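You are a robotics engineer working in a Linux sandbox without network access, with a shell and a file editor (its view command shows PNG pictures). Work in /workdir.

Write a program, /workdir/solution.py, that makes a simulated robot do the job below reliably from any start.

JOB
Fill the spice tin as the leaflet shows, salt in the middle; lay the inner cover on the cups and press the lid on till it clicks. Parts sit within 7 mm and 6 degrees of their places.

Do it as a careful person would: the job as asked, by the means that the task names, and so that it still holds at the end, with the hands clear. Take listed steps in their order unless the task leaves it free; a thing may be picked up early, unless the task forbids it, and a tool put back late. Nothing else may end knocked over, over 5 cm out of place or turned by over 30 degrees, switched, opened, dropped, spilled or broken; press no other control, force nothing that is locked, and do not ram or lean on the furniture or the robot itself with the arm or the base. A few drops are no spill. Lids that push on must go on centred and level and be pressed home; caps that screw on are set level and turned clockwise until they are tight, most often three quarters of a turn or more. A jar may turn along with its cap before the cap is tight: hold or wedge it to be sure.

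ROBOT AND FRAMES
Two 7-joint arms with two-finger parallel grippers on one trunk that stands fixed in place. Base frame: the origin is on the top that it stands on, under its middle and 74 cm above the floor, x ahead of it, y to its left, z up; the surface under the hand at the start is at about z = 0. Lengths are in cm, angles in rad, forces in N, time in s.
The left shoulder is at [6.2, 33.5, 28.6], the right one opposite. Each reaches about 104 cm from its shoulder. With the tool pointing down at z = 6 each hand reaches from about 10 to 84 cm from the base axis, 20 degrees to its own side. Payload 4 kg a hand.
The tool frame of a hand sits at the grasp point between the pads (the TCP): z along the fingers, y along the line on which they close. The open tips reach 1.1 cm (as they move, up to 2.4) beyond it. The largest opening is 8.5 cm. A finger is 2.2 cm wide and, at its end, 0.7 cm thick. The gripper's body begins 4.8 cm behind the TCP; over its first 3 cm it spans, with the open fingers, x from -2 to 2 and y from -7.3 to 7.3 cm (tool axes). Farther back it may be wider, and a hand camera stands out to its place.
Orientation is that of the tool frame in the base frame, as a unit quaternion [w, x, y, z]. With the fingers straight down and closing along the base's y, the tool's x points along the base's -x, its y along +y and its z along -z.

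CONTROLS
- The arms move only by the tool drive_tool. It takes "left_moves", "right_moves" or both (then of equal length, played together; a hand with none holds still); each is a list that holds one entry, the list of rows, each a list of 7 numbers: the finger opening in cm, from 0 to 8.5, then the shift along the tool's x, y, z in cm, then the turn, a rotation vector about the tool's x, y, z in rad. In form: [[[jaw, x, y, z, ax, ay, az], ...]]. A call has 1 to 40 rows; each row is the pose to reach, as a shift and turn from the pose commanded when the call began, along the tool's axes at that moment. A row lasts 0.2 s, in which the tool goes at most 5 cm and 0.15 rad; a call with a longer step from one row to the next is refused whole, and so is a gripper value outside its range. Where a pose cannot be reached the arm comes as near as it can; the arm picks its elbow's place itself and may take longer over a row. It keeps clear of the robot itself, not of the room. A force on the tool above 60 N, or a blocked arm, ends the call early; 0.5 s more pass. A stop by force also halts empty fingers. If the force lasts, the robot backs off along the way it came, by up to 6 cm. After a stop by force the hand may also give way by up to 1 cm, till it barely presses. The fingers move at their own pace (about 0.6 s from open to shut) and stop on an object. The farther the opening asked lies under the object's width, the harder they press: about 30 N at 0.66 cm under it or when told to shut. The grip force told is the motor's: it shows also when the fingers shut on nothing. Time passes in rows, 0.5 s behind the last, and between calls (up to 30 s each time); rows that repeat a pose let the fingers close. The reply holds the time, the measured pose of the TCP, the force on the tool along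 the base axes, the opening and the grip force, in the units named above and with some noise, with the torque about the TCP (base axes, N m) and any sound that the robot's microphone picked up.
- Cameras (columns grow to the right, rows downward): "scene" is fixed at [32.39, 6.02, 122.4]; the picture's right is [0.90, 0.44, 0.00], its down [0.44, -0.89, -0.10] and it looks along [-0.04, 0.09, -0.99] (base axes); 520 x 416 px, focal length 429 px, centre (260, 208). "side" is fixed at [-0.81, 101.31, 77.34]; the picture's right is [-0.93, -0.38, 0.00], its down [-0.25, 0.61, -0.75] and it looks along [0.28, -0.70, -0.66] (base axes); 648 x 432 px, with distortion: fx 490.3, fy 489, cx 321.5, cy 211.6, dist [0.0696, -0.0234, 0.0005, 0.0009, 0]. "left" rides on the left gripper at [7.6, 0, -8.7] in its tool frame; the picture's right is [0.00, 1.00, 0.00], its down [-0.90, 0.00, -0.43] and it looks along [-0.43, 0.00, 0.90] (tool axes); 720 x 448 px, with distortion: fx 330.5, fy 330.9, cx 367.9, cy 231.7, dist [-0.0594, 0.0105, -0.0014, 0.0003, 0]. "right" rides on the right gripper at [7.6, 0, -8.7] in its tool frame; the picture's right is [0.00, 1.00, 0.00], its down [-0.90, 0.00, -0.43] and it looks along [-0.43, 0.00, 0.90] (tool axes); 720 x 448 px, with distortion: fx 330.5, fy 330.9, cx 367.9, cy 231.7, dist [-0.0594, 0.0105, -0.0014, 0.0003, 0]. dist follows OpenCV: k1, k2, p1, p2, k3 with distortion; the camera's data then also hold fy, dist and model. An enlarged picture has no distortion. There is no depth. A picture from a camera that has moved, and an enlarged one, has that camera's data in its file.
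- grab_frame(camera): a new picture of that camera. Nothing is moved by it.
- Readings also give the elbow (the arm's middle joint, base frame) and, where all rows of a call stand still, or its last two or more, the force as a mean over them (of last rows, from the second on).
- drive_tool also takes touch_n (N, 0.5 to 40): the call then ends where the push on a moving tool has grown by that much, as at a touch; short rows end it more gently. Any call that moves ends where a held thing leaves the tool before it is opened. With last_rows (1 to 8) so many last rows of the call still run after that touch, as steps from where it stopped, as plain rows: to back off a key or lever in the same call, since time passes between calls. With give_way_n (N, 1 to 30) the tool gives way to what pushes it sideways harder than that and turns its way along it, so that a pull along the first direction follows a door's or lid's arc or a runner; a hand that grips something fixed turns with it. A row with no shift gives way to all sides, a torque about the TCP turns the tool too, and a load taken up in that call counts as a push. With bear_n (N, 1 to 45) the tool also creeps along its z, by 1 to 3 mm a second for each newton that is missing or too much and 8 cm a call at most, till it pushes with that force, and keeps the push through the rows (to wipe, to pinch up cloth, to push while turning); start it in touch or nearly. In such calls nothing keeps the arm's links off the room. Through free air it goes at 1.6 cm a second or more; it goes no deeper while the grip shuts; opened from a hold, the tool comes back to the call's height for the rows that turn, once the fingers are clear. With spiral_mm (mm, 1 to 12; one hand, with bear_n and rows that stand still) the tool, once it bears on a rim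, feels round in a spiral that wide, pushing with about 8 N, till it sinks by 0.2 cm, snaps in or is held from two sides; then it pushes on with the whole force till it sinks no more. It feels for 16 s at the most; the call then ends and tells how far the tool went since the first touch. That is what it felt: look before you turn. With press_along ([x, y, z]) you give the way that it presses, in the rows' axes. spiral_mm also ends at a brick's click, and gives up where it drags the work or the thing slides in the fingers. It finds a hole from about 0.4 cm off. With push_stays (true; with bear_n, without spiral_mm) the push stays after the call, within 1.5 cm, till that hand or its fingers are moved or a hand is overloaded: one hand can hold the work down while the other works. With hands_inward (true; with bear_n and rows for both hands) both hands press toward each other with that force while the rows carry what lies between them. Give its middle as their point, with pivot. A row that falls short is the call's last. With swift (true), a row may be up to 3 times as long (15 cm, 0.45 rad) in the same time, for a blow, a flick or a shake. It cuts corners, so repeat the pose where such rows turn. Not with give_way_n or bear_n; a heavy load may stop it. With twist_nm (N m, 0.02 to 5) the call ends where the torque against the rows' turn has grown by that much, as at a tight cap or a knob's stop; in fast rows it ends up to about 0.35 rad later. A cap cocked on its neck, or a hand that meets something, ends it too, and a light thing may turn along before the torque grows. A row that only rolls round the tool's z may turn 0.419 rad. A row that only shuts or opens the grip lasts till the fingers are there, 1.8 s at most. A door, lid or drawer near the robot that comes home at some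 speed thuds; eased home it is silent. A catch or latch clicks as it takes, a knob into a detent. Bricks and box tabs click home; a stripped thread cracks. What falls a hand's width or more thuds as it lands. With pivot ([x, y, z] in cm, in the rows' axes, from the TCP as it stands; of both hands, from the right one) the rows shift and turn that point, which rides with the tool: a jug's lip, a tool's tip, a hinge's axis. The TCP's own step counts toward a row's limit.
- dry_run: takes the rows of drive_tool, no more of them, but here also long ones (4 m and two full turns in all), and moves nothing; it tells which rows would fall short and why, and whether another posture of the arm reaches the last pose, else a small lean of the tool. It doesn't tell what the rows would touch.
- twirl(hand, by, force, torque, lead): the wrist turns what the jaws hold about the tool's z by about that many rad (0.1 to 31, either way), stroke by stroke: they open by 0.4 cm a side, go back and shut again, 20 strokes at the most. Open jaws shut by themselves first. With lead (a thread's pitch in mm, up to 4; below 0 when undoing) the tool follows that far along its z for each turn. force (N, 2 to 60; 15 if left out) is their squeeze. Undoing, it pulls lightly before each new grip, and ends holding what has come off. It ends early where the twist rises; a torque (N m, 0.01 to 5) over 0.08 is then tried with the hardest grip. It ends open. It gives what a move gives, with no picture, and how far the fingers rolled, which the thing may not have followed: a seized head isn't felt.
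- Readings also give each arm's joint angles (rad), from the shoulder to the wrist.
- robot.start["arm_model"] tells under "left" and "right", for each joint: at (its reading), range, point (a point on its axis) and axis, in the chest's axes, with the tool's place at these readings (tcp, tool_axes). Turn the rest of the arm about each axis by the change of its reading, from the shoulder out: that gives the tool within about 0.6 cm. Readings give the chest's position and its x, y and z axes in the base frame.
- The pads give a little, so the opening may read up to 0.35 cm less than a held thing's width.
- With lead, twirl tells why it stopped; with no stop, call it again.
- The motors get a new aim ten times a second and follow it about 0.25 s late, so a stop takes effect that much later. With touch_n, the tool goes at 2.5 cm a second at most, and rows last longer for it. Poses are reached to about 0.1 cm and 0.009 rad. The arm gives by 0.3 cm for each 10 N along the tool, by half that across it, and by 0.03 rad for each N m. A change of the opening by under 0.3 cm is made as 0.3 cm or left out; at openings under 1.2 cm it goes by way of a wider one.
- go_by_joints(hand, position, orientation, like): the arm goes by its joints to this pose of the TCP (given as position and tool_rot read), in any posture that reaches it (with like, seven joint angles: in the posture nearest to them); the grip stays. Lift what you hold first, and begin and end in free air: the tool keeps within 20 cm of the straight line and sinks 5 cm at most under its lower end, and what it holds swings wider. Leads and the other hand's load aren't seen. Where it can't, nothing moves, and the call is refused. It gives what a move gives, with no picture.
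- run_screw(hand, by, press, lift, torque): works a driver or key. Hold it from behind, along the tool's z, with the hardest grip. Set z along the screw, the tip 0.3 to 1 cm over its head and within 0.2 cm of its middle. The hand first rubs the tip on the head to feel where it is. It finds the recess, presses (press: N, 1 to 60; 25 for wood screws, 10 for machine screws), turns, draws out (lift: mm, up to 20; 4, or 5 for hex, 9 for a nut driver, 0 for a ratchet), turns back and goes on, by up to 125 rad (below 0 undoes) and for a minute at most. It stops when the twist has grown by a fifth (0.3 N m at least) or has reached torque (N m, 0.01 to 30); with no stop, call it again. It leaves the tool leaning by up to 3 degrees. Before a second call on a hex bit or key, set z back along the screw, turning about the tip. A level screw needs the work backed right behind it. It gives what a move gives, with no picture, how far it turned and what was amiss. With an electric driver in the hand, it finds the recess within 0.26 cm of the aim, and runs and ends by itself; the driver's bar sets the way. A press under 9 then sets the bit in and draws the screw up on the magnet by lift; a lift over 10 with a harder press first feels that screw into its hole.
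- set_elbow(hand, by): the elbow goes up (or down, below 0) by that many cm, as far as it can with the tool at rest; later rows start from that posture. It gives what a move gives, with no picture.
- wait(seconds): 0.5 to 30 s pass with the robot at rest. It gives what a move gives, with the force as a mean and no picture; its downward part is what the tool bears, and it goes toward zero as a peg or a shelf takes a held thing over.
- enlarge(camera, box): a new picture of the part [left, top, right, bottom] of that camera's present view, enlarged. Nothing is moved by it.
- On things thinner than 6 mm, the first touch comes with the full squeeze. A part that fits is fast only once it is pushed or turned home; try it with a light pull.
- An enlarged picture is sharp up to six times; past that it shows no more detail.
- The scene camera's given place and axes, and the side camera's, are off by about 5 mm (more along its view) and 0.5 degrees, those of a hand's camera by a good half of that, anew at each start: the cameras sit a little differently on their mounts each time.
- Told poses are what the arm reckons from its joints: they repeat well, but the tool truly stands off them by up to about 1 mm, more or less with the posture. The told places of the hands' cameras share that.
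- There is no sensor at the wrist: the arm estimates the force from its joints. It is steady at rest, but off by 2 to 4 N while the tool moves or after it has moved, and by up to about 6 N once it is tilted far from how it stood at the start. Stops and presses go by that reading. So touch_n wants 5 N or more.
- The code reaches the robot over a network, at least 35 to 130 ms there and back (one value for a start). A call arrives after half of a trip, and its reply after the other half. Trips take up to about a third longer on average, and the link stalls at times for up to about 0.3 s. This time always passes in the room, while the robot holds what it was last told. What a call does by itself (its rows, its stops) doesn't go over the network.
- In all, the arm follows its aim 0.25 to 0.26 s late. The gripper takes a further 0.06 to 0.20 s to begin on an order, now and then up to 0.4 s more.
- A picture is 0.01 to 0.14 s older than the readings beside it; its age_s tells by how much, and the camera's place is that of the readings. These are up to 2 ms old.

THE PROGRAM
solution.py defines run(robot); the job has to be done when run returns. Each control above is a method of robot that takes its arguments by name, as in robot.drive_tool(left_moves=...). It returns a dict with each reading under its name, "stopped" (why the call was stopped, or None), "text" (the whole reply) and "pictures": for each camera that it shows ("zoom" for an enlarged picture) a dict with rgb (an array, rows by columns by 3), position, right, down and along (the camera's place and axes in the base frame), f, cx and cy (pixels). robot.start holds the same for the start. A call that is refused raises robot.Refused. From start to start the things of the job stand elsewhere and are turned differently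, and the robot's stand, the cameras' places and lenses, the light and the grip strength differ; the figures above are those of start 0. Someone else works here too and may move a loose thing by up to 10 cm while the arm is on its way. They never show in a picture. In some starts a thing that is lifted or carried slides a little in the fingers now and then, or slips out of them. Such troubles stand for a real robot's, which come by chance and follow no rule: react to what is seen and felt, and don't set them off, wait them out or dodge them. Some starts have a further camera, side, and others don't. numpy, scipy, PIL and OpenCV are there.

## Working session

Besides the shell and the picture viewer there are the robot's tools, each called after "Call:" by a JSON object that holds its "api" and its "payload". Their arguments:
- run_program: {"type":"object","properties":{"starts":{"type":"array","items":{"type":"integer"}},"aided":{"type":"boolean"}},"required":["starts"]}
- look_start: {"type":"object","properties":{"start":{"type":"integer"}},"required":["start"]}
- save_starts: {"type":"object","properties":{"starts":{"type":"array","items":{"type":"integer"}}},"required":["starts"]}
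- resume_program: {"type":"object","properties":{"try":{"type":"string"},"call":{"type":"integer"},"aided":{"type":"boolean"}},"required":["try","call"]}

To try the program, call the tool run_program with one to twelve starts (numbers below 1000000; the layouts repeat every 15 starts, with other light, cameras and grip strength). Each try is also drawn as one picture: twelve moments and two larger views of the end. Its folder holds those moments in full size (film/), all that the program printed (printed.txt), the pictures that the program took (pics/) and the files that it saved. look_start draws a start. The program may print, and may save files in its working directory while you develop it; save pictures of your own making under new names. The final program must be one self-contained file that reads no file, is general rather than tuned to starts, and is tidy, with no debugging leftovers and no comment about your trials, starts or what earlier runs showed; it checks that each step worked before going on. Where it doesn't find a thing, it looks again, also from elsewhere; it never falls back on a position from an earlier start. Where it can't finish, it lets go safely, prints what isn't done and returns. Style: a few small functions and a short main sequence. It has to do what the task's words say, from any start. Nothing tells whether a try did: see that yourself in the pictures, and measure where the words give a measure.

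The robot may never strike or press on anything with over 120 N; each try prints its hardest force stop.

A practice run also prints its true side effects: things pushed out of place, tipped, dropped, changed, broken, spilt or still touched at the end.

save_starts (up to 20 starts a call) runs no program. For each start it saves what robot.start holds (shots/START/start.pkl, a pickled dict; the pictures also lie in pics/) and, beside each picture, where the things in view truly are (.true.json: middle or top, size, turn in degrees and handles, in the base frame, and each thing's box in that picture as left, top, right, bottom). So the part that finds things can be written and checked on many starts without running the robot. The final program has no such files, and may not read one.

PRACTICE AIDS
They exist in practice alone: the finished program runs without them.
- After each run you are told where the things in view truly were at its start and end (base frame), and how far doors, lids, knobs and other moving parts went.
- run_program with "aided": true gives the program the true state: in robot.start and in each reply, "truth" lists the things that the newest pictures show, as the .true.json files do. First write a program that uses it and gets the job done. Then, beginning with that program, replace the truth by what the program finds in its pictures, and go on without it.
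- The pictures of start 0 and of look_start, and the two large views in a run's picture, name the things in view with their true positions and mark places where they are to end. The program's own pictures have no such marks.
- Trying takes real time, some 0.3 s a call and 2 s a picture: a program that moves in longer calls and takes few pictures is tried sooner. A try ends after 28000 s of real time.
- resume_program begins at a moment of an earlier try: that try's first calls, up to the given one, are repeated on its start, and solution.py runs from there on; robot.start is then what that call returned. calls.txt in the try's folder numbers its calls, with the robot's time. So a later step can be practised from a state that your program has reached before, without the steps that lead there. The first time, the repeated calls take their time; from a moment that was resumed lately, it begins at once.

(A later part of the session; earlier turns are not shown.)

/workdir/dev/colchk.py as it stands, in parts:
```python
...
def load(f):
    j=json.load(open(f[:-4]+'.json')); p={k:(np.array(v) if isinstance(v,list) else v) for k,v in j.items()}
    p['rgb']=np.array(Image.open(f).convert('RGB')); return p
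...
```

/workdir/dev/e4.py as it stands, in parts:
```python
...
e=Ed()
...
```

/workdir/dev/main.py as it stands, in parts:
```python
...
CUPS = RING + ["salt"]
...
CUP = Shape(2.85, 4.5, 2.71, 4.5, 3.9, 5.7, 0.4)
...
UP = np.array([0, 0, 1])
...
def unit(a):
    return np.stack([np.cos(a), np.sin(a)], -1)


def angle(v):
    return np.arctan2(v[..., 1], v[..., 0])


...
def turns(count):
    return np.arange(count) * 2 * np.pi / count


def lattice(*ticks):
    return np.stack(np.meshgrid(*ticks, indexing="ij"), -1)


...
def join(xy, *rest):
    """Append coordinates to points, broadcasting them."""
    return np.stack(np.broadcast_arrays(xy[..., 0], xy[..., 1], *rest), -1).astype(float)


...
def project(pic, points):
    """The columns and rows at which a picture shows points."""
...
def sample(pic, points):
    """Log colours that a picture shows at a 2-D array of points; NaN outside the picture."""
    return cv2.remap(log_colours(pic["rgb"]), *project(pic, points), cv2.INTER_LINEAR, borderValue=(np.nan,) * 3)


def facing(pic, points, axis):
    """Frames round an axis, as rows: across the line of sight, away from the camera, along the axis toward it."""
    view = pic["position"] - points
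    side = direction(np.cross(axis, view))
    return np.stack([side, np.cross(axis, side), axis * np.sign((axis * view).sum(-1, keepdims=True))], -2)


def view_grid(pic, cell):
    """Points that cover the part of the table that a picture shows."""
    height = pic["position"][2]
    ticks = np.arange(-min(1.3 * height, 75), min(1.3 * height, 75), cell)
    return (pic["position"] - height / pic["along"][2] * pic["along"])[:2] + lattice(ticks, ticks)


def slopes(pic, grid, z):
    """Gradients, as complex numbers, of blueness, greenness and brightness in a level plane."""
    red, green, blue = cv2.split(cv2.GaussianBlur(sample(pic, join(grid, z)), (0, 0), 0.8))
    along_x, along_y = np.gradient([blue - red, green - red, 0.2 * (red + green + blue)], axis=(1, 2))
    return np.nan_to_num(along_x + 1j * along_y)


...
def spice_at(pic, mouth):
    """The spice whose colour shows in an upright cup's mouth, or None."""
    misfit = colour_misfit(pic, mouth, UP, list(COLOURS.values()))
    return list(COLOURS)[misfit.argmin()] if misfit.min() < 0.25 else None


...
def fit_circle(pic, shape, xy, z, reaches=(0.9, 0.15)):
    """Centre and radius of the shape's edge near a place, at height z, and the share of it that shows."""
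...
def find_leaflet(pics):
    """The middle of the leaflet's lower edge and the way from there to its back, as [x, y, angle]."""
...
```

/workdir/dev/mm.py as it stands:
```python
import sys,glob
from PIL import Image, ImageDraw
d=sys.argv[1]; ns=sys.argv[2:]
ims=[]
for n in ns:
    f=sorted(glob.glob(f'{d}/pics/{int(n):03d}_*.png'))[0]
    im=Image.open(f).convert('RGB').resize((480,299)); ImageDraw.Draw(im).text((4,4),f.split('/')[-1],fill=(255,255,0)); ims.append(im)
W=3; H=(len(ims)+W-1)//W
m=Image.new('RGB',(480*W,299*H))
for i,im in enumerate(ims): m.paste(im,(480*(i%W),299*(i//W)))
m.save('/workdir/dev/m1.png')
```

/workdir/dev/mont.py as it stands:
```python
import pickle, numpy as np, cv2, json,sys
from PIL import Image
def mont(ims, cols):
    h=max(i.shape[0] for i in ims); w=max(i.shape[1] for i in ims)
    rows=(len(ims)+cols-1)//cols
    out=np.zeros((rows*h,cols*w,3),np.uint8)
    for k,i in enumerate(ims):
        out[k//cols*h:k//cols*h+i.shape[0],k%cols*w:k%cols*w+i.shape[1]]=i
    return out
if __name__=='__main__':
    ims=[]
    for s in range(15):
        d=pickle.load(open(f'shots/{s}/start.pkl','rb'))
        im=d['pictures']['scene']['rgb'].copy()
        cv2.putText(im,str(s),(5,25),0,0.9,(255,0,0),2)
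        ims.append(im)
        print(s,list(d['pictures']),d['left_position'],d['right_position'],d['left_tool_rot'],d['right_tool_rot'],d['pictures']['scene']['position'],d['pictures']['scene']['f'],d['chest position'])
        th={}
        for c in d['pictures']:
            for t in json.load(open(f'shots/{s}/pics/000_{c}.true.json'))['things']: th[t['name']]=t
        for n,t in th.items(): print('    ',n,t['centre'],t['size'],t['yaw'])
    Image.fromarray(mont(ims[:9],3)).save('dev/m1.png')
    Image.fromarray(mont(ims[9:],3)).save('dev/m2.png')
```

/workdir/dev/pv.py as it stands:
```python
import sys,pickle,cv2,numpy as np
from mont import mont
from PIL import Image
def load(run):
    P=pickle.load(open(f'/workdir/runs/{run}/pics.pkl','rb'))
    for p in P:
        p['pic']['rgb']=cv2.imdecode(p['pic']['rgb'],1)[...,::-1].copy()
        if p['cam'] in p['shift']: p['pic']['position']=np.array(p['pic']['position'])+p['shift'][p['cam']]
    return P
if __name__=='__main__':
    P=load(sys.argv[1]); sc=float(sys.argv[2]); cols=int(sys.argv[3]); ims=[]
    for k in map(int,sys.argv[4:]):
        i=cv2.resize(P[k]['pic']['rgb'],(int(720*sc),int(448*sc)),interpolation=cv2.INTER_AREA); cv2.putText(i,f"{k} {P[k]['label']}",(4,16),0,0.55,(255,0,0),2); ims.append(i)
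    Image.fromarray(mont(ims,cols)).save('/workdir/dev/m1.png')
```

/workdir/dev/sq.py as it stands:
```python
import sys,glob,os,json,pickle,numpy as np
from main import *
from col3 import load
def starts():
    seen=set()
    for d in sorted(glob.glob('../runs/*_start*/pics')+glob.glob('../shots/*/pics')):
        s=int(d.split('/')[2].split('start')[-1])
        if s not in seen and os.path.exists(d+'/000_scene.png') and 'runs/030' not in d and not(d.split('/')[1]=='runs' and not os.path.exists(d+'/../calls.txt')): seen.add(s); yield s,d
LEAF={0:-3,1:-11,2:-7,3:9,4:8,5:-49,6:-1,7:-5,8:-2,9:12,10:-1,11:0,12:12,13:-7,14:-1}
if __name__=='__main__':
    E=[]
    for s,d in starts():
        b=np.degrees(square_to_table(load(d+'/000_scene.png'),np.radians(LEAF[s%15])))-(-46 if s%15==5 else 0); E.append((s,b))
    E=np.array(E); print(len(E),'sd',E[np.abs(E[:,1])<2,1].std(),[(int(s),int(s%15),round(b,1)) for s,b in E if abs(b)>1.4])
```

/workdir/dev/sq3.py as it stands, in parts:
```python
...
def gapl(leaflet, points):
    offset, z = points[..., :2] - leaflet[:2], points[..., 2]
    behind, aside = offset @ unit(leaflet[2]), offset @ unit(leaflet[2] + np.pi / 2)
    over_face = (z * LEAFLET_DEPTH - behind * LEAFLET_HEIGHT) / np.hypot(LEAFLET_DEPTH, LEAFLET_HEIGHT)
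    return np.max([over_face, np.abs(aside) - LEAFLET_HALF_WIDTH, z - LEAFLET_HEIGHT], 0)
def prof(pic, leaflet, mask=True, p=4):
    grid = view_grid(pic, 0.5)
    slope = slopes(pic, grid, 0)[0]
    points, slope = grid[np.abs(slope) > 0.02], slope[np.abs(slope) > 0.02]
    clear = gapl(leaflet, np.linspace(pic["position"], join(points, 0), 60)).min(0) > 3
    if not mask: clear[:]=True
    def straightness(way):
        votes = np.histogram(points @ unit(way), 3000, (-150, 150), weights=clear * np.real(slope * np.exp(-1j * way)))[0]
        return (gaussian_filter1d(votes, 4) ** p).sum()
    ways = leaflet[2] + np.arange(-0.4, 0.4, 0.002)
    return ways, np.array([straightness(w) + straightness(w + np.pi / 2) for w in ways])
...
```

View /workdir/dev/m1.png

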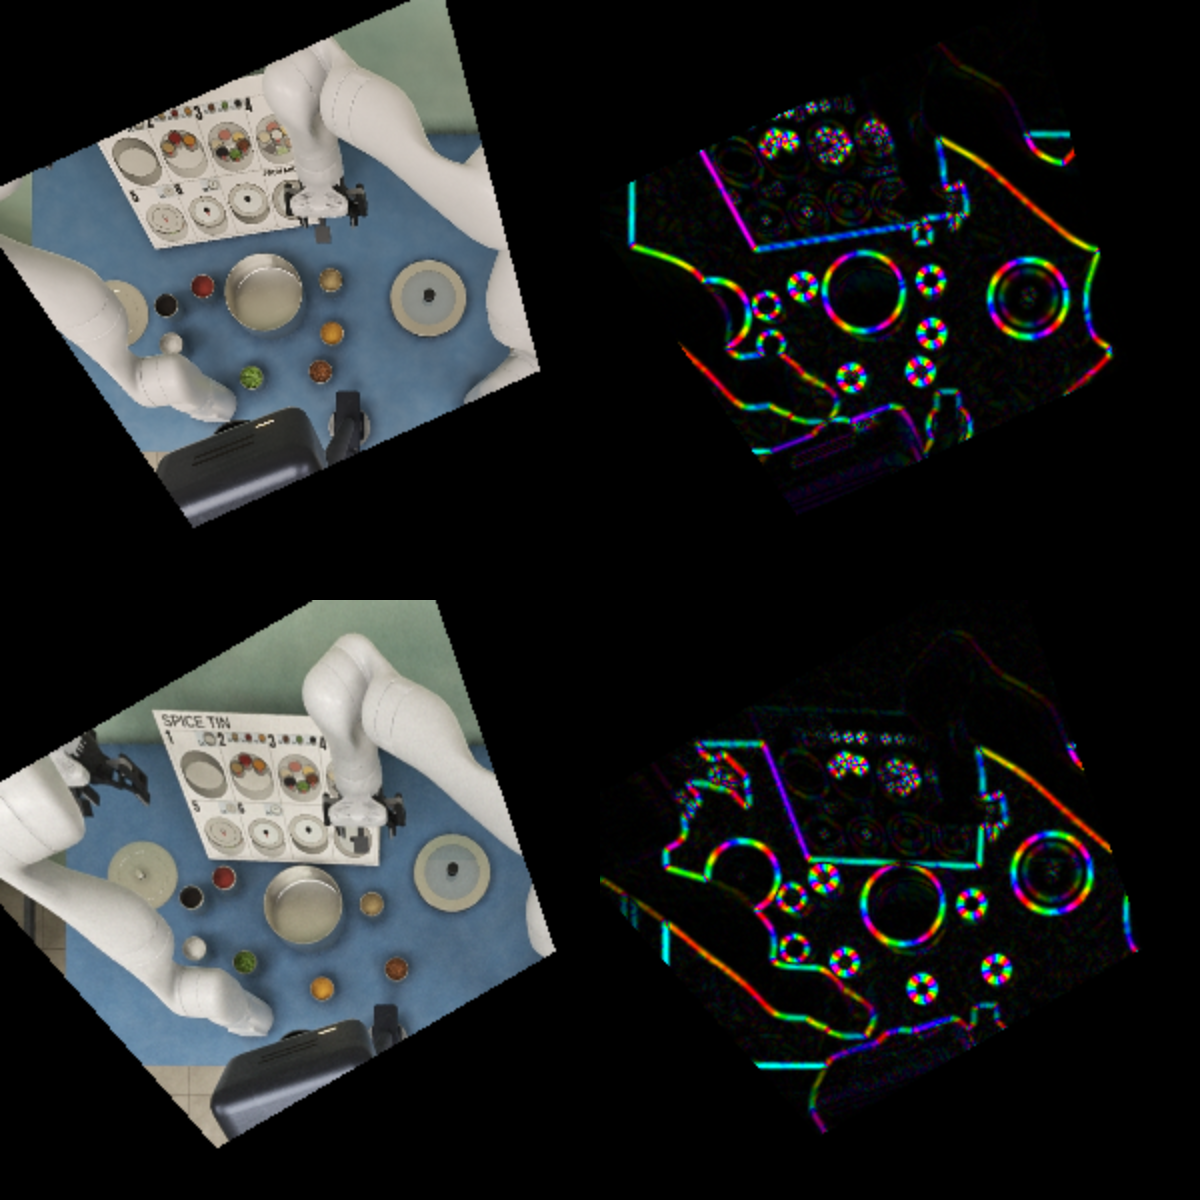

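```bash
cd /workdir/dev; cat > sq4.py <<'EOF'
from sq import *
from multiprocessing import Pool
cv2.setNumThreads(1)
def getpics(d):
    fs=sorted(glob.glob(d+'/*.png'))
    first=[d+f'/000_{c}.png' for c in ('scene','right','left')]
    later=[f for f in fs if not os.path.basename(f).startswith('000')][:3]
    if [f.split('_')[-1] for f in later]!=['right.png','left.png','scene.png']: later=[]
    return [load(f) for f in first+later]
def allstarts():
    best={}
    for d in sorted(glob.glob('../runs/*_start*/pics')+glob.glob('../shots/*/pics')):
        s=int(d.split('/')[2].split('start')[-1])
        if not os.path.exists(d+'/000_scene.png') or 'runs/030' in d or (d.split('/')[1]=='runs' and not os.path.exists(d+'/../calls.txt')): continue
        later=[os.path.basename(f) for f in sorted(glob.glob(d+'/*.png')) if not os.path.basename(f).startswith('000')][:3]
        ok=[f.split('_')[-1] for f in later]==['right.png','left.png','scene.png']
        if s not in best or ok: best[s]=(d,ok)
    return best
def job(a):
    s,(d,ok)=a
    pics=getpics(d)
    return s,d,find_leaflet(pics[:3])
if __name__=='__main__':
    B=allstarts(); print(len(B),sum(ok for d,ok in B.values()))
    with Pool(2) as P: R=P.map(job,list(B.items()))
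    pickle.dump(R,open('leafs.pkl','wb'))
EOF
time python3 sq4.py
cat > sqv2.py <<'EOF'
from sq4 import *
R={s:(d,l) for s,d,l in pickle.load(open('leafs.pkl','rb'))}
out=[]
for s in map(int,sys.argv[1:]):
    d,l=R[s]; row=[]
    for pic in getpics(d):
        grid=lattice(np.arange(-40,100,0.55),np.arange(-70,100,0.65))
        row.append(np.nan_to_num(np.exp(sample(pic,join(grid,0)))-20).astype(np.uint8)[::-1,::-1,::-1])
    row+=[row[0]*0]*(6-len(row))
    out.append(np.hstack(row))
cv2.imwrite('m1.png',np.vstack(out))
EOF
python3 sqv2.py 2028 4013 4014 1010 4002
```

```text
159 61
real	3m21.379s
user	5m20.649s
sys	1m11.813s
```

View /workdir/dev/m1.png

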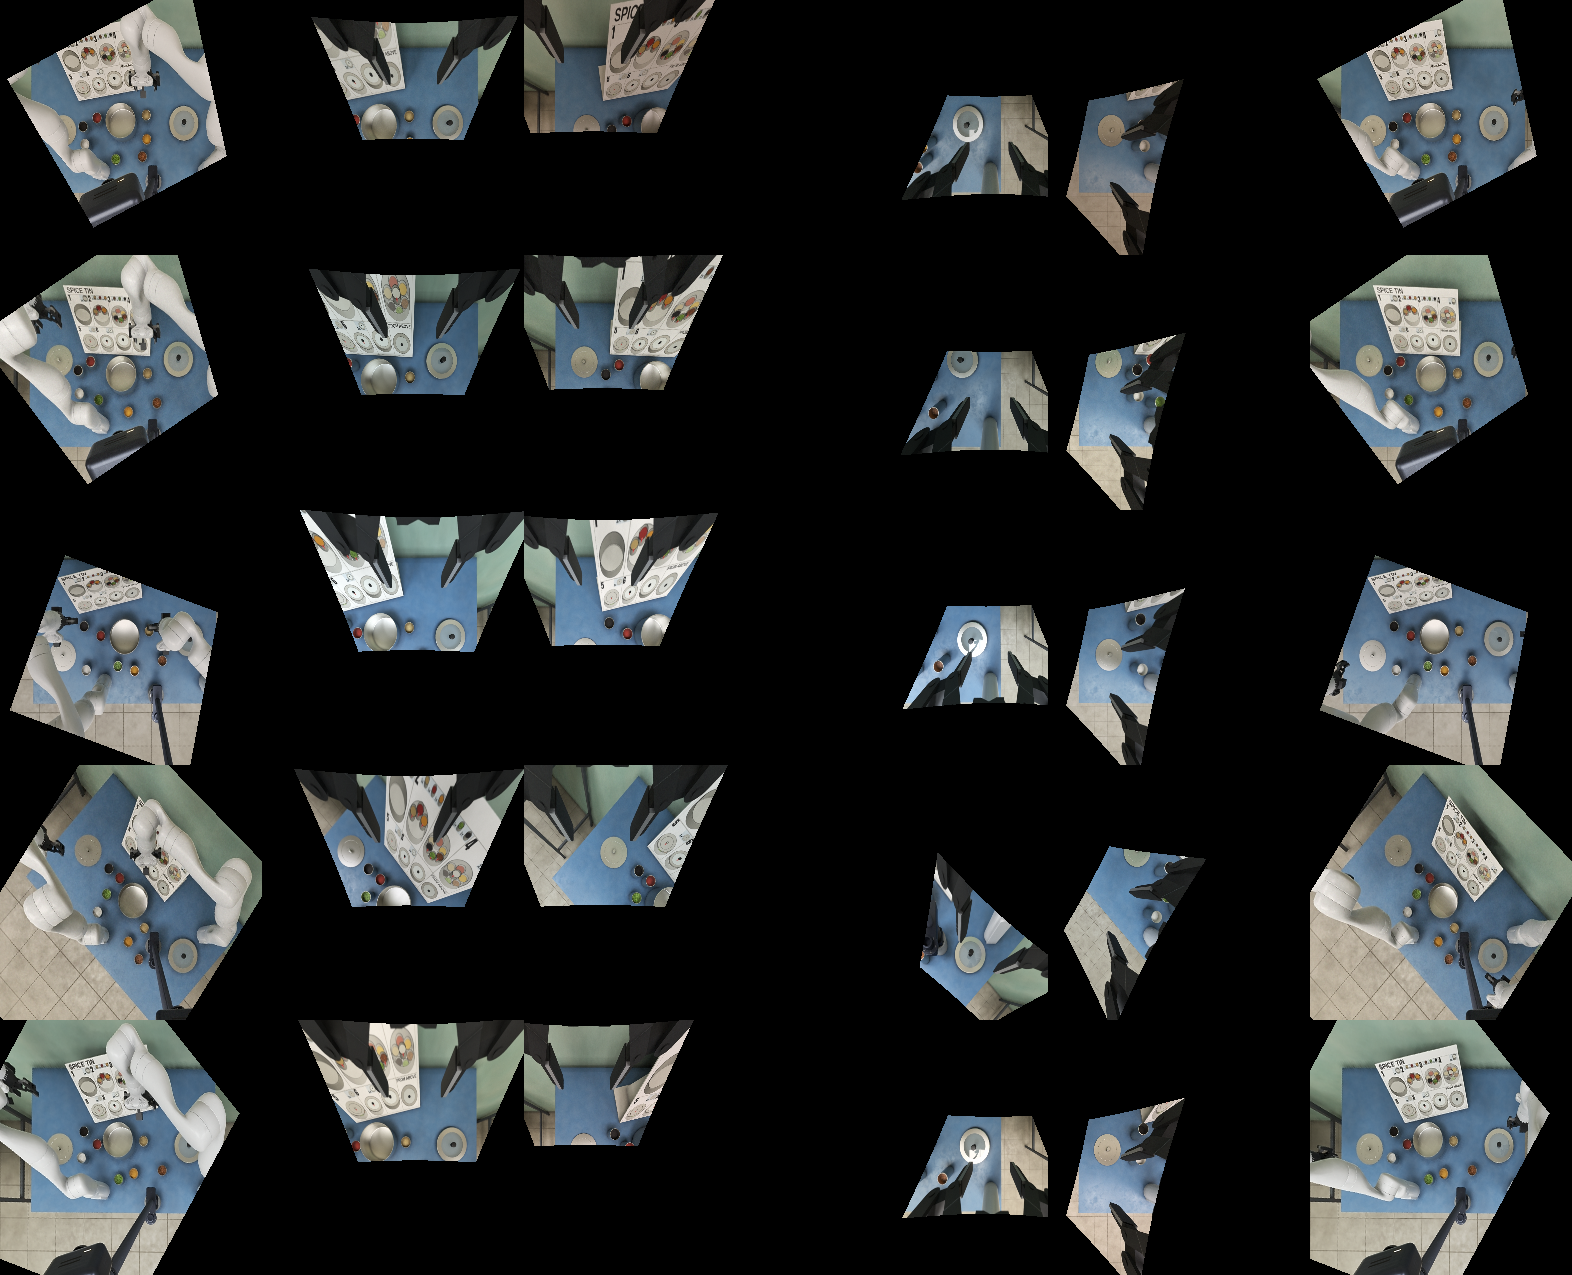

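```bash
cd /workdir/dev; cat > sq5.py <<'EOF'
from sq4 import *
from sq3 import gapl
def edges(pic, leaflet):
    grid = view_grid(pic, 0.5)
    slope = slopes(pic, grid, 0)[0]
    points, slope = grid[np.abs(slope) > 0.03], slope[np.abs(slope) > 0.03]
    clear = gapl(leaflet, np.linspace(pic["position"], join(points, 0), 60)).min(0) > 3
    return points[clear], slope[clear]
def prof(points, slope, way, p=2, sig=1.0, pw=8):
    def straightness(way):
        along = np.cos(np.angle(slope) - way) ** (2*pw+1) * np.abs(slope)
        votes = np.histogram(points @ unit(way), 1500, (-150, 150), weights=along)[0]
        return (gaussian_filter1d(votes, sig/0.2) ** p).sum()
    ways = way + np.arange(-0.4, 0.4, 0.004)
    return ways, np.array([straightness(w) + straightness(w + np.pi / 2) for w in ways])
def job(a):
    s,d,leaf=a
    return s,leaf,[edges(p,leaf) for p in getpics(d)]
if __name__=='__main__':
    with Pool(2) as P: E=P.map(job,pickle.load(open('leafs.pkl','rb')))
    pickle.dump(E,open('edges.pkl','wb'))
EOF
time python3 sq5.py
cat > sq6.py <<'EOF'
from sq5 import *
E=pickle.load(open('edges.pkl','rb'))
def job(a):
    (s,leaf,es),n,joint,kw=a
    if len(es)<n: return None
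    true=np.radians(-46 if s%15==5 else 0)
    if joint: w,sc=prof(np.vstack([e[0] for e in es[:n]]),np.concatenate([e[1] for e in es[:n]]),leaf[2],**kw)
    else:
        r=[prof(*e,leaf[2],**kw) for e in es[:n]]; w=r[0][0]; sc=sum(x[1] for x in r)
    b=w[sc.argmax()]
    return s,np.degrees(b-true),(sc[np.abs(w-b)>0.1].max()/sc.max())
if __name__=='__main__':
  with Pool(2) as P:
    for n in (3,6):
      for joint,kw in ((1,dict(sig=0.6)),(1,dict(sig=0.6,pw=0)),(1,dict(sig=0.6,p=4))):
        R=np.array([r for r in P.map(job,[(e,n,joint,kw) for e in E]) if r]); m=R[:,0]%15==5
        print(n,joint,kw,len(R),'sd %.2f max %.2f  l5 mean %.2f sd %.2f'%(R[~m,1].std(),np.abs(R[~m,1]).max(),R[m,1].mean(),R[m,1].std()),'second',np.sort(R[:,2])[-4:].round(2),R[np.argsort(R[:,2])[-4:],0],flush=True)
EOF
time python3 sq6.py
```

```text
3 1 {'sig': 0.6} 159 sd 0.27 max 0.80  l5 mean 0.98 sd 0.23 second [0.59 0.61 0.62 0.62] [3018.   31.   15. 2028.]
3 1 {'sig': 0.6, 'pw': 0} 159 sd 0.73 max 5.50  l5 mean 1.10 sd 0.27 second [0.89 0.9  0.91 0.93] [  16.  105.   15. 3032.]
3 1 {'sig': 0.6, 'p': 4} 159 sd 0.33 max 1.38  l5 mean 0.89 sd 0.27 second [0.17 0.19 0.22 0.27] [1003. 3023. 3036.   31.]
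6 1 {'sig': 0.6} 61 sd 0.25 max 0.80  l5 mean 0.77 sd 0.30 second [0.46 0.47 0.5  0.54] [  61. 4013.   66. 2028.]
6 1 {'sig': 0.6, 'pw': 0} 61 sd 0.29 max 0.80  l5 mean 0.89 sd 0.35 second [0.77 0.79 0.8  0.85] [  64.   61.   66. 2028.]
6 1 {'sig': 0.6, 'p': 4} 61 sd 0.27 max 0.80  l5 mean 0.74 sd 0.30 second [0.08 0.09 0.09 0.1 ] [  66. 1000. 1003. 2028.]
real	0m16.289s
user	0m23.555s
sys	0m6.545s

real	3m3.086s
user	5m24.088s
sys	0m0.703s
```

```bash
cd /workdir; grep -n -E "salt|TROUBLE" runs/039_start4013/log.txt | tail -60 | cut -c1-170; python3 dev/mm.py runs/039_start4013 689 691 692 697 700 703 706 710 713 2>&1 | tail -1;  python3 dev/mm.py runs/039_start4013 687 691 692 697 700 703 706 710 713
```

```text
795:1388.5    FIT search_at<find salt [30.19 39.53] dr -0.33 q 0.95 moved 0.26 err [-0.01 -0.17]
796:1388.5    FIT search_at<find salt [30.2  39.53] dr -0.33 q 0.95 moved 0.51 err [-0.   -0.17]
799:1394.3    FIT search_at<find salt [30.05 39.67] dr -0.08 q 0.72 moved 0.12 err [-0.15 -0.03]
802:1400.0    FIT pick_up salt [30.15 39.58] dr -0.32 q 0.90 moved 0.15 err [-0.05 -0.12]
803:1400.0 TROUBLE pick_up the salt is not where it was
807:1403.9    FIT search_at<find salt [30.16 39.55] dr -0.32 q 0.95 moved 0.39 err [-0.04 -0.15]
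808:1403.9    FIT search_at<find salt [30.16 39.56] dr -0.32 q 0.95 moved 0.53 err [-0.04 -0.14]
811:1409.6    FIT search_at<find salt [30.03 39.69] dr -0.08 q 0.76 moved 0.02 err [-0.17 -0.01]
816:1417.8    FIT pick_up salt [30.17 39.55] dr -0.32 q 0.90 moved 0.23 err [-0.03 -0.15]
817:1417.8 TROUBLE pick_up the salt is not where it was
821:1421.8    FIT search_at<find salt [30.18 39.57] dr -0.32 q 0.95 moved 0.32 err [-0.02 -0.13]
822:1421.8    FIT search_at<find salt [30.18 39.57] dr -0.32 q 0.95 moved 0.50 err [-0.02 -0.13]
825:1427.6    FIT search_at<find salt [30.06 39.69] dr -0.08 q 0.77 moved 0.09 err [-0.14 -0.01]
828:1433.4    FIT pick_up salt [30.19 39.57] dr -0.31 q 0.90 moved 0.21 err [-0.01 -0.13]
829:1433.4 TROUBLE pick_up the salt is not where it was
833:1437.5    FIT search_at<find salt [30.17 39.54] dr -0.32 q 0.95 moved 0.33 err [-0.03 -0.16]
834:1437.5    FIT search_at<find salt [30.17 39.54] dr -0.32 q 0.95 moved 0.53 err [-0.03 -0.16]
837:1443.2    FIT search_at<find salt [30.07 39.71] dr -0.08 q 0.74 moved 0.14 err [-0.13  0.01]
840:1448.9    FIT pick_up salt [30.18 39.57] dr -0.32 q 0.90 moved 0.16 err [-0.02 -0.13]
841:1448.9 TROUBLE pick_up the salt is not where it was
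845:1453.0    FIT search_at<find salt [30.18 39.55] dr -0.32 q 0.95 moved 0.27 err [-0.02 -0.15]
846:1453.0    FIT search_at<find salt [30.17 39.55] dr -0.32 q 0.95 moved 0.52 err [-0.03 -0.15]
849:1458.8    FIT search_at<find salt [30.05 39.69] dr -0.09 q 0.73 moved 0.03 err [-0.15 -0.01]
852:1464.5    FIT pick_up salt [30.2  39.56] dr -0.32 q 0.90 moved 0.27 err [ 0.   -0.14]
853:1464.5 TROUBLE pick_up the salt is not where it was
857:1468.5    FIT search_at<find salt [30.18 39.56] dr -0.31 q 0.95 moved 0.32 err [-0.02 -0.14]
858:1468.5    FIT search_at<find salt [30.19 39.55] dr -0.31 q 0.95 moved 0.51 err [-0.01 -0.15]
861:1474.2    FIT search_at<find salt [30.05 39.69] dr -0.09 q 0.75 moved 0.06 err [-0.15 -0.01]
864:1479.9    FIT pick_up salt [30.19 39.57] dr -0.32 q 0.90 moved 0.10 err [-0.01 -0.13]
865:1479.9 TROUBLE pick_up the salt is not where it was
869:1483.9    FIT search_at<find salt [30.17 39.55] dr -0.31 q 0.95 moved 0.40 err [-0.03 -0.15]
870:1483.9    FIT search_at<find salt [30.16 39.55] dr -0.31 q 0.95 moved 0.53 err [-0.04 -0.15]
873:1490.0    FIT search_at<find salt [30.05 39.72] dr -0.09 q 0.74 moved 0.16 err [-0.15  0.02]
878:1497.2    FIT pick_up salt [30.19 39.58] dr -0.32 q 0.90 moved 0.19 err [-0.01 -0.12]
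879:1497.2 TROUBLE pick_up the salt is not where it was
883:1501.4    FIT search_at<find salt [30.19 39.55] dr -0.32 q 0.94 moved 0.33 err [-0.01 -0.15]
884:1501.4    FIT search_at<find salt [30.19 39.56] dr -0.32 q 0.95 moved 0.50 err [-0.01 -0.14]
887:1507.3    FIT search_at<find salt [30.06 39.7 ] dr -0.08 q 0.71 moved 0.12 err [-0.14  0.  ]
890:1513.2    FIT pick_up salt [30.17 39.57] dr -0.32 q 0.91 moved 0.27 err [-0.03 -0.13]
891:1513.2 TROUBLE pick_up the salt is not where it was
895:1517.3    FIT search_at<find salt [30.18 39.56] dr -0.32 q 0.94 moved 0.36 err [-0.02 -0.14]
896:1517.3    FIT search_at<find salt [30.18 39.56] dr -0.33 q 0.94 moved 0.51 err [-0.02 -0.14]
899:1523.0    FIT search_at<find salt [30.06 39.69] dr -0.09 q 0.73 moved 0.08 err [-0.14 -0.01]
904:1530.6    FIT pick_up salt [30.18 39.56] dr -0.32 q 0.90 moved 0.30 err [-0.02 -0.14]
905:1530.6 TROUBLE pick_up the salt is not where it was
909:1534.6    FIT search_at<find salt [30.16 39.54] dr -0.32 q 0.95 moved 0.38 err [-0.04 -0.16]
910:1534.6    FIT search_at<find salt [30.16 39.54] dr -0.32 q 0.94 moved 0.53 err [-0.04 -0.16]
913:1540.3    FIT search_at<find salt [30.08 39.68] dr -0.08 q 0.72 moved 0.09 err [-0.12 -0.02]
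916:1546.1    FIT pick_up salt [30.16 39.55] dr -0.32 q 0.90 moved 0.21 err [-0.04 -0.15]
917:1546.1 TROUBLE pick_up the salt is not where it was
921:1550.0    FIT search_at<find salt [30.2  39.56] dr -0.33 q 0.94 moved 0.32 err [-0.   -0.14]
922:1550.0    FIT search_at<find salt [30.2  39.56] dr -0.33 q 0.94 moved 0.49 err [-0.   -0.14]
925:1555.6    FIT search_at<find salt [30.04 39.7 ] dr -0.09 q 0.75 moved 0.16 err [-0.16  0.  ]
930:1562.9    FIT pick_up salt [30.18 39.56] dr -0.31 q 0.90 moved 0.23 err [-0.02 -0.14]
931:1562.9 TROUBLE pick_up the salt is not where it was
935:1566.8    FIT search_at<find salt [30.17 39.55] dr -0.32 q 0.95 moved 0.26 err [-0.03 -0.15]
936:1566.8    FIT search_at<find salt [30.17 39.55] dr -0.32 q 0.95 moved 0.52 err [-0.03 -0.15]
939:1572.6    FIT search_at<find salt [30.04 39.69] dr -0.08 q 0.76 moved 0.12 err [-0.16 -0.01]
942:1578.3    FIT pick_up salt [30.16 39.59] dr -0.31 q 0.90 moved 0.31 err [-0.04 -0.11]
943:1578.3 TROUBLE pick_up the salt is not where it was
IndexError: list index out of range
```

View /workdir/dev/m1.png

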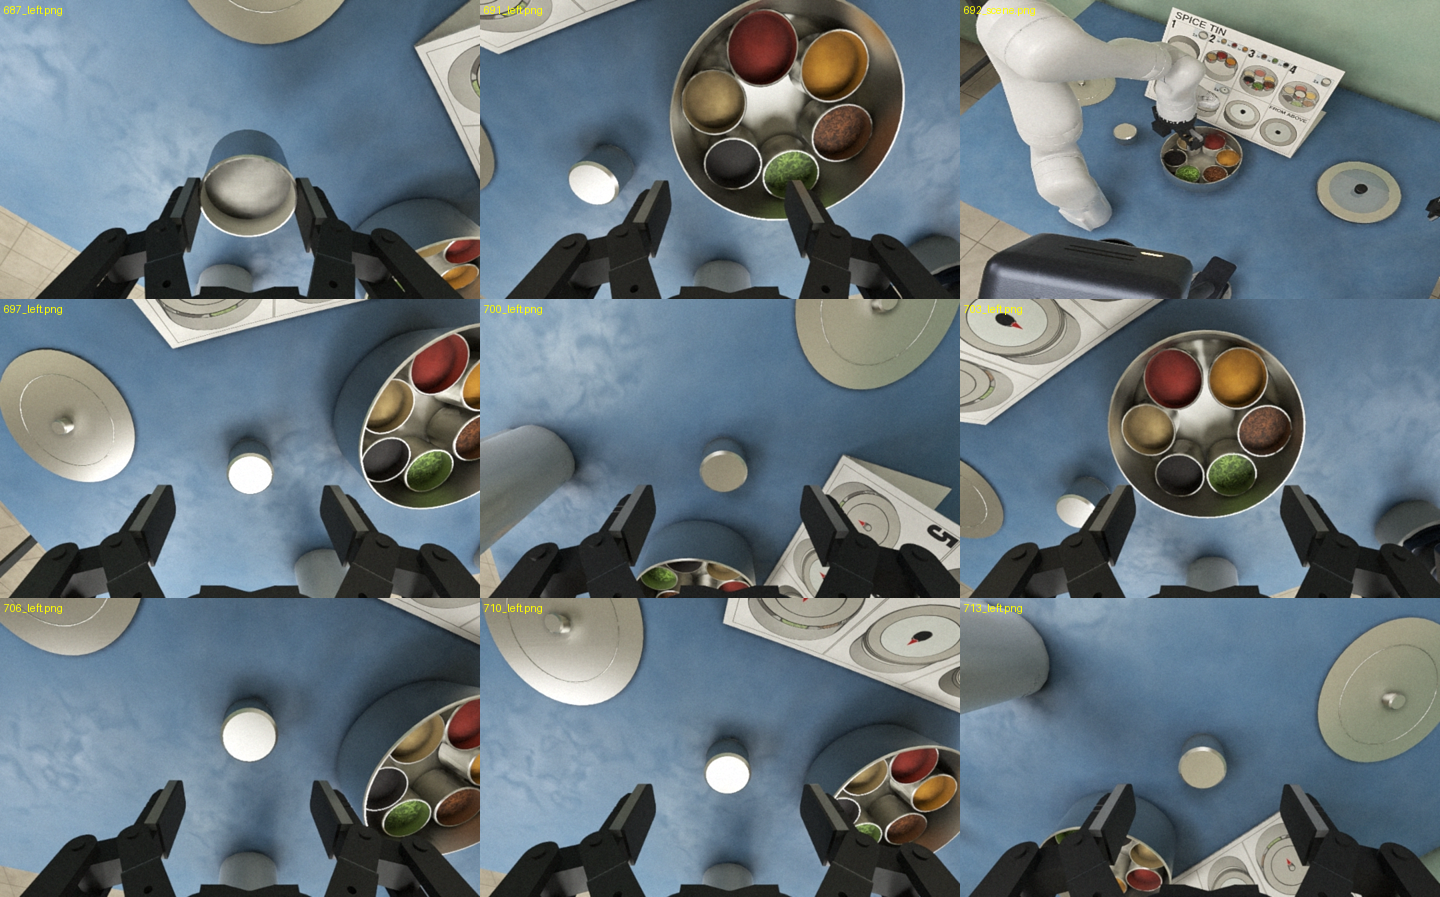

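```bash
cd /workdir/dev; sed -n 30,80p col3.py; ls -d ../runs/*/pics.pkl | wc -l; python3 - <<'EOF'
import pickle
P=pickle.load(open('../runs/039_start4013/pics.pkl','rb'))
print(P[-1]['truth']['salt'], P[-1]['shift'])
EOF
```

```text
        for cam in ('scene','left','right'):
            for t in json.load(open(f'../shots/{d}/pics/000_{cam}.true.json'))['things']:
                if t['name'] in N: out+=take(st['pictures'][cam],N[t['name']],np.array(t['centre'][:2]),4.5,d,cam,'start')
    elif kind=='aided':
        for k,P in enumerate(pv.load(d)[:90]):
            if not any(w in P['label'] for w in('inspect','survey','calibrate','search')) and k%3: continue
            for n,t in P['truth'].items():
                if n in CUPS and t['tilt']<3 and t['centre'][2]<2.8: out+=take(P['pic'],n,np.array(t['centre'][:2]),4.5 if t['centre'][2]<2.5 else 4.9,d,P['cam'],k)
    else:
        s=int(d.split('start')[1]); T=truth(s%15); tin=np.array(T['spice tin']['centre'][:2]); back=np.radians(-46 if s%15==5 else 0)
        for k,f in enumerate(sorted(glob.glob(f'../runs/{d}/pics/*.png'))):
            cam=f[:-4].split('_')[-1]; no=int(f.split('/')[-1][:3])
            if cam=='side' or (s==2031 and no>290): continue
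            p=load(f)
            if no<40:
                for n,t in T.items():
                    if n in N: out+=take(p,N[n],np.array(t['centre'][:2]),4.5,d,cam,no)
            elif cam!='scene' and p['position'][2]>25 and norm(p['position'][:2]-tin)<15:
                for i,n in enumerate(CUPS): out+=take(p,n,tin+(6*unit(back+(1-i)*np.pi/3) if i<6 else 0),4.9,d,cam,no)
    return out
if __name__=='__main__':
    import os
    jobs=[('shot',d) for d in os.listdir('../shots')]
    seen=set()
    for f in sorted(glob.glob('../runs/*/pics.pkl'))[::-1]:
        d=f.split('/')[2]; s=d.split('start')[1]
        if s not in seen and os.path.getsize(f)>2e6: seen.add(s); jobs.append(('aided',d))
    jobs+=[('plain',f.split('/')[2]) for f in glob.glob('../runs/03[12]_*/pics')]
    with Pool(2) as pool: R=sum(pool.map(job,jobs,1),[])
    pickle.dump(R,open('cols3.pkl','wb')); print(len(jobs),len(R))
83
{'name': 'salt cup', 'centre': [30.2, 39.7, 2.3], 'size': [5.7, 5.7, 4.5], 'yaw': 119.0, 'tilt': 180, 'foot_top_z': [0.0, 4.5]} {'right': array([-0.33444199, -0.08320668, -0.32908344]), 'left': array([0.02860647, 0.18747966, 0.5448485 ])}
```

```bash
cd /workdir/dev; cat pv.py | head -20; cat > flat.py <<'EOF'
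import pickle,glob,os,numpy as np,pv
from main import *
np.set_printoptions(suppress=True,precision=3,linewidth=170)
def spread(seen):
    b=np.sort(seen.reshape(-1,3).mean(1)); return b[107]-b[12]
R=pickle.load(open('cols3.pkl','rb'))
for n in CUPS:
    for kind in ('scene','hand','tin'):
        v=[spread(r['seen']) for r in R if r['name']==n and (('scene' if r['cam']=='scene' else 'tin' if r['tin'] else 'hand')==kind)]
        if v: print(n,kind,len(v),np.percentile(v,[0,0.5,2,10,50,90]))
low=sorted([(spread(r['seen']),r['src'],r['cam'],r['tag'],r['tin'],round(r['cos'],2),round(r['dist']),r['seen'].mean().round(2)) for r in R if r['name']=='salt' and r['cam']!='scene'],key=lambda x:x[0])[:10]
for l in low: print(l)
out=[]
for f in sorted(glob.glob('../runs/*/pics.pkl')):
    if os.path.getsize(f)<2e6: continue
    raw=pickle.load(open(f,'rb'))
    if not any(t.get('tilt',0)>170 for P in raw for n,t in P['truth'].items() if n in CUPS): continue
    d=f.split('/')[2]
    for k,P in enumerate(pv.load(d)):
        for n,t in P['truth'].items():
            if n in CUPS and t.get('tilt',0)>170:
                p=P['pic']; mouth=np.r_[t['centre'][:2],t['centre'][2]+2.2]
                u,v=project(p,mouth); h,w=p['rgb'].shape[:2]
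                if not(8<u<w-8 and 8<v<h-8): continue
                c,r,s=fit_circle(p,CUP,mouth[:2],mouth[2])
                if s<0.35: continue
                mouth[:2]=c
                disc=np.linspace(0.5,2.1,5)[:,None,None]*unit(turns(24))
                seen=sample(p,mouth+disc@facing(p,mouth,UP)[:2])
                out.append((d,k,P['cam'],n,round(r-CUP.edge_radius,2),round(s,2),round(float(spread(seen)),3),spice_at(p,mouth)))
print(len(out))
for o in out:
    if abs(o[4])<0.2: print(o)
print(np.percentile([o[6] for o in out if o[2]!='scene'],[0,10,50,90,95,100]))
EOF
time python3 flat.py
```

```text
import sys,pickle,cv2,numpy as np
from mont import mont
from PIL import Image
def load(run):
    P=pickle.load(open(f'/workdir/runs/{run}/pics.pkl','rb'))
    for p in P:
        p['pic']['rgb']=cv2.imdecode(p['pic']['rgb'],1)[...,::-1].copy()
        if p['cam'] in p['shift']: p['pic']['position']=np.array(p['pic']['position'])+p['shift'][p['cam']]
    return P
if __name__=='__main__':
    P=load(sys.argv[1]); sc=float(sys.argv[2]); cols=int(sys.argv[3]); ims=[]
    for k in map(int,sys.argv[4:]):
        i=cv2.resize(P[k]['pic']['rgb'],(int(720*sc),int(448*sc)),interpolation=cv2.INTER_AREA); cv2.putText(i,f"{k} {P[k]['label']}",(4,16),0,0.55,(255,0,0),2); ims.append(i)
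    Image.fromarray(mont(ims,cols)).save('/workdir/dev/m1.png')
coriander scene 188 [0.182 0.194 0.23  0.262 0.328 0.557]
coriander hand 482 [0.181 0.303 0.405 0.447 0.762 0.998]
coriander tin 840 [0.317 0.358 0.38  0.436 0.611 0.735]
chilli scene 231 [0.174 0.174 0.197 0.226 0.277 0.381]
chilli hand 712 [0.267 0.278 0.303 0.358 0.503 0.736]
chilli tin 648 [0.218 0.237 0.264 0.329 0.452 0.545]
turmeric scene 256 [0.193 0.196 0.208 0.232 0.291 0.526]
turmeric hand 729 [0.073 0.297 0.388 0.581 0.823 1.024]
turmeric tin 523 [0.278 0.296 0.314 0.437 0.619 0.727]
cumin scene 263 [0.245 0.264 0.297 0.352 0.422 0.531]
cumin hand 726 [0.144 0.275 0.445 0.567 0.784 0.947]
cumin tin 428 [0.251 0.293 0.379 0.551 0.851 0.912]
fennel scene 256 [0.279 0.306 0.352 0.4   0.494 0.625]
fennel hand 910 [0.128 0.288 0.392 0.608 0.848 0.994]
fennel tin 315 [0.547 0.554 0.677 0.891 1.011 1.069]
mustard scene 253 [0.129 0.137 0.149 0.173 0.217 0.341]
mustard hand 654 [0.135 0.208 0.236 0.295 0.485 0.887]
mustard tin 228 [0.188 0.239 0.487 0.679 0.746 0.823]
salt scene 167 [0.172 0.19  0.207 0.258 0.395 0.544]
salt hand 555 [0.144 0.34  0.395 0.548 0.814 1.394]
salt tin 141 [0.376 0.377 0.488 0.735 0.806 0.881]
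(np.float32(0.14366245), '025_start50', 'left', 54, False, np.float64(0.27), 36, np.float32(5.05))
(np.float32(0.1998167), '029_start71', 'left', 51, False, np.float64(0.28), 13, np.float32(5.05))
(np.float32(0.31114507), '022_start13', 'left', 18, False, np.float64(0.59), 36, np.float32(4.03))
(np.float32(0.34865928), '031_start1002', 'left', 10, False, np.float64(0.6), 40, np.float32(4.06))
(np.float32(0.3660183), '025_start50', 'left', 34, False, np.float64(0.75), 28, np.float32(5.18))
(np.float32(0.36813617), '029_start63', 'left', 18, False, np.float64(0.64), 29, np.float32(4.01))
(np.float32(0.37617445), '031_start1003', 'left', 290, True, np.float64(0.9), 23, np.float32(5.28))
(np.float32(0.37677193), '027_start51', 'left', 51, False, np.float64(0.65), 32, np.float32(4.12))
(np.float32(0.37797165), '031_start1003', 'left', 297, True, np.float64(0.88), 24, np.float32(5.23))
(np.float32(0.37951374), '020_start9', 'left', 42, False, np.float64(0.34), 12, np.float32(4.99))
107
('026_start49', 27, 'left', 'chilli', np.float64(-0.16), np.float64(0.68), 0.209, 'salt')
('026_start49', 29, 'left', 'chilli', np.float64(-0.1), np.float64(0.47), 1.007, 'salt')
('026_start49', 31, 'left', 'chilli', np.float64(-0.05), np.float64(0.83), 0.113, 'salt')
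('026_start49', 33, 'left', 'chilli', np.float64(-0.1), np.float64(0.59), 0.015, 'salt')
('026_start49', 34, 'left', 'chilli', np.float64(-0.12), np.float64(0.55), 0.026, 'salt')
('026_start49', 38, 'right', 'chilli', np.float64(-0.11), np.float64(0.49), nan, None)
('026_start49', 42, 'right', 'chilli', np.float64(-0.07), np.float64(0.66), 0.087, 'salt')
('026_start49', 46, 'left', 'chilli', np.float64(-0.1), np.float64(0.64), 0.195, 'salt')
('026_start49', 50, 'left', 'chilli', np.float64(-0.12), np.float64(0.56), 0.016, 'salt')
('026_start49', 51, 'left', 'chilli', np.float64(-0.05), np.float64(0.68), 0.039, 'salt')
('026_start49', 55, 'left', 'chilli', np.float64(-0.09), np.float64(0.76), 0.152, 'salt')
('026_start49', 56, 'scene', 'chilli', np.float64(-0.19), np.float64(0.74), 0.088, 'salt')
('026_start49', 67, 'left', 'chilli', np.float64(-0.05), np.float64(0.63), 0.034, 'salt')
('026_start49', 81, 'left', 'chilli', np.float64(-0.06), np.float64(0.71), 0.054, 'salt')
('039_start4013', 167, 'scene', 'salt', np.float64(-0.18), np.float64(0.77), 0.031, 'salt')
('039_start4013', 168, 'scene', 'salt', np.float64(-0.17), np.float64(0.75), 0.037, 'salt')
('039_start4013', 170, 'left', 'salt', np.float64(-0.09), np.float64(0.75), 0.049, 'salt')
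('039_start4013', 171, 'left', 'salt', np.float64(-0.07), np.float64(0.61), 0.259, 'salt')
('039_start4013', 173, 'scene', 'salt', np.float64(-0.19), np.float64(0.82), 0.037, 'salt')
('039_start4013', 175, 'left', 'salt', np.float64(-0.09), np.float64(0.71), 0.048, 'salt')
('039_start4013', 177, 'scene', 'salt', np.float64(-0.19), np.float64(0.78), 0.037, 'salt')
('039_start4013', 179, 'left', 'salt', np.float64(-0.1), np.float64(0.74), 0.041, 'salt')
('039_start4013', 181, 'scene', 'salt', np.float64(-0.19), np.float64(0.76), 0.046, 'salt')
('039_start4013', 183, 'left', 'salt', np.float64(-0.09), np.float64(0.71), 0.049, 'salt')
('039_start4013', 187, 'left', 'salt', np.float64(-0.09), np.float64(0.75), 0.041, 'salt')
('039_start4013', 189, 'scene', 'salt', np.float64(-0.19), np.float64(0.81), 0.036, 'salt')
('039_start4013', 191, 'left', 'salt', np.float64(-0.09), np.float64(0.74), 0.043, 'salt')
('039_start4013', 193, 'scene', 'salt', np.float64(-0.19), np.float64(0.79), 0.035, 'salt')
('039_start4013', 195, 'left', 'salt', np.float64(-0.09), np.float64(0.72), 0.047, 'salt')
('039_start4013', 197, 'scene', 'salt', np.float64(-0.19), np.float64(0.68), 0.041, 'salt')
('039_start4013', 199, 'left', 'salt', np.float64(-0.1), np.float64(0.72), 0.043, 'salt')
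('039_start4013', 201, 'scene', 'salt', np.float64(-0.19), np.float64(0.69), 0.034, 'salt')
('039_start4013', 203, 'left', 'salt', np.float64(-0.09), np.float64(0.73), 0.047, 'salt')
('039_start4013', 205, 'scene', 'salt', np.float64(-0.19), np.float64(0.79), 0.04, 'salt')
('039_start4013', 207, 'left', 'salt', np.float64(-0.09), np.float64(0.72), 0.051, 'salt')
('039_start4013', 209, 'scene', 'salt', np.float64(-0.19), np.float64(0.82), 0.035, 'salt')
('039_start4013', 211, 'left', 'salt', np.float64(-0.09), np.float64(0.75), 0.045, 'salt')
('039_start4013', 213, 'scene', 'salt', np.float64(-0.19), np.float64(0.76), 0.04, 'salt')
('039_start4013', 215, 'left', 'salt', np.float64(-0.1), np.float64(0.71), 0.04, 'salt')
('039_start4013', 217, 'scene', 'salt', np.float64(-0.19), np.float64(0.75), 0.04, 'salt')
('039_start4013', 219, 'left', 'salt', np.float64(-0.09), np.float64(0.7), 0.046, 'salt')
('039_start4013', 221, 'scene', 'salt', np.float64(-0.19), np.float64(0.75), 0.033, 'salt')
('039_start4013', 223, 'left', 'salt', np.float64(-0.1), np.float64(0.72), 0.047, 'salt')
('039_start4013', 225, 'scene', 'salt', np.float64(-0.19), np.float64(0.79), 0.034, 'salt')
('039_start4013', 227, 'left', 'salt', np.float64(-0.08), np.float64(0.72), 0.045, 'salt')
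[nan nan nan nan nan nan]
real	0m12.389s
user	0m10.539s
sys	0m5.567s
```

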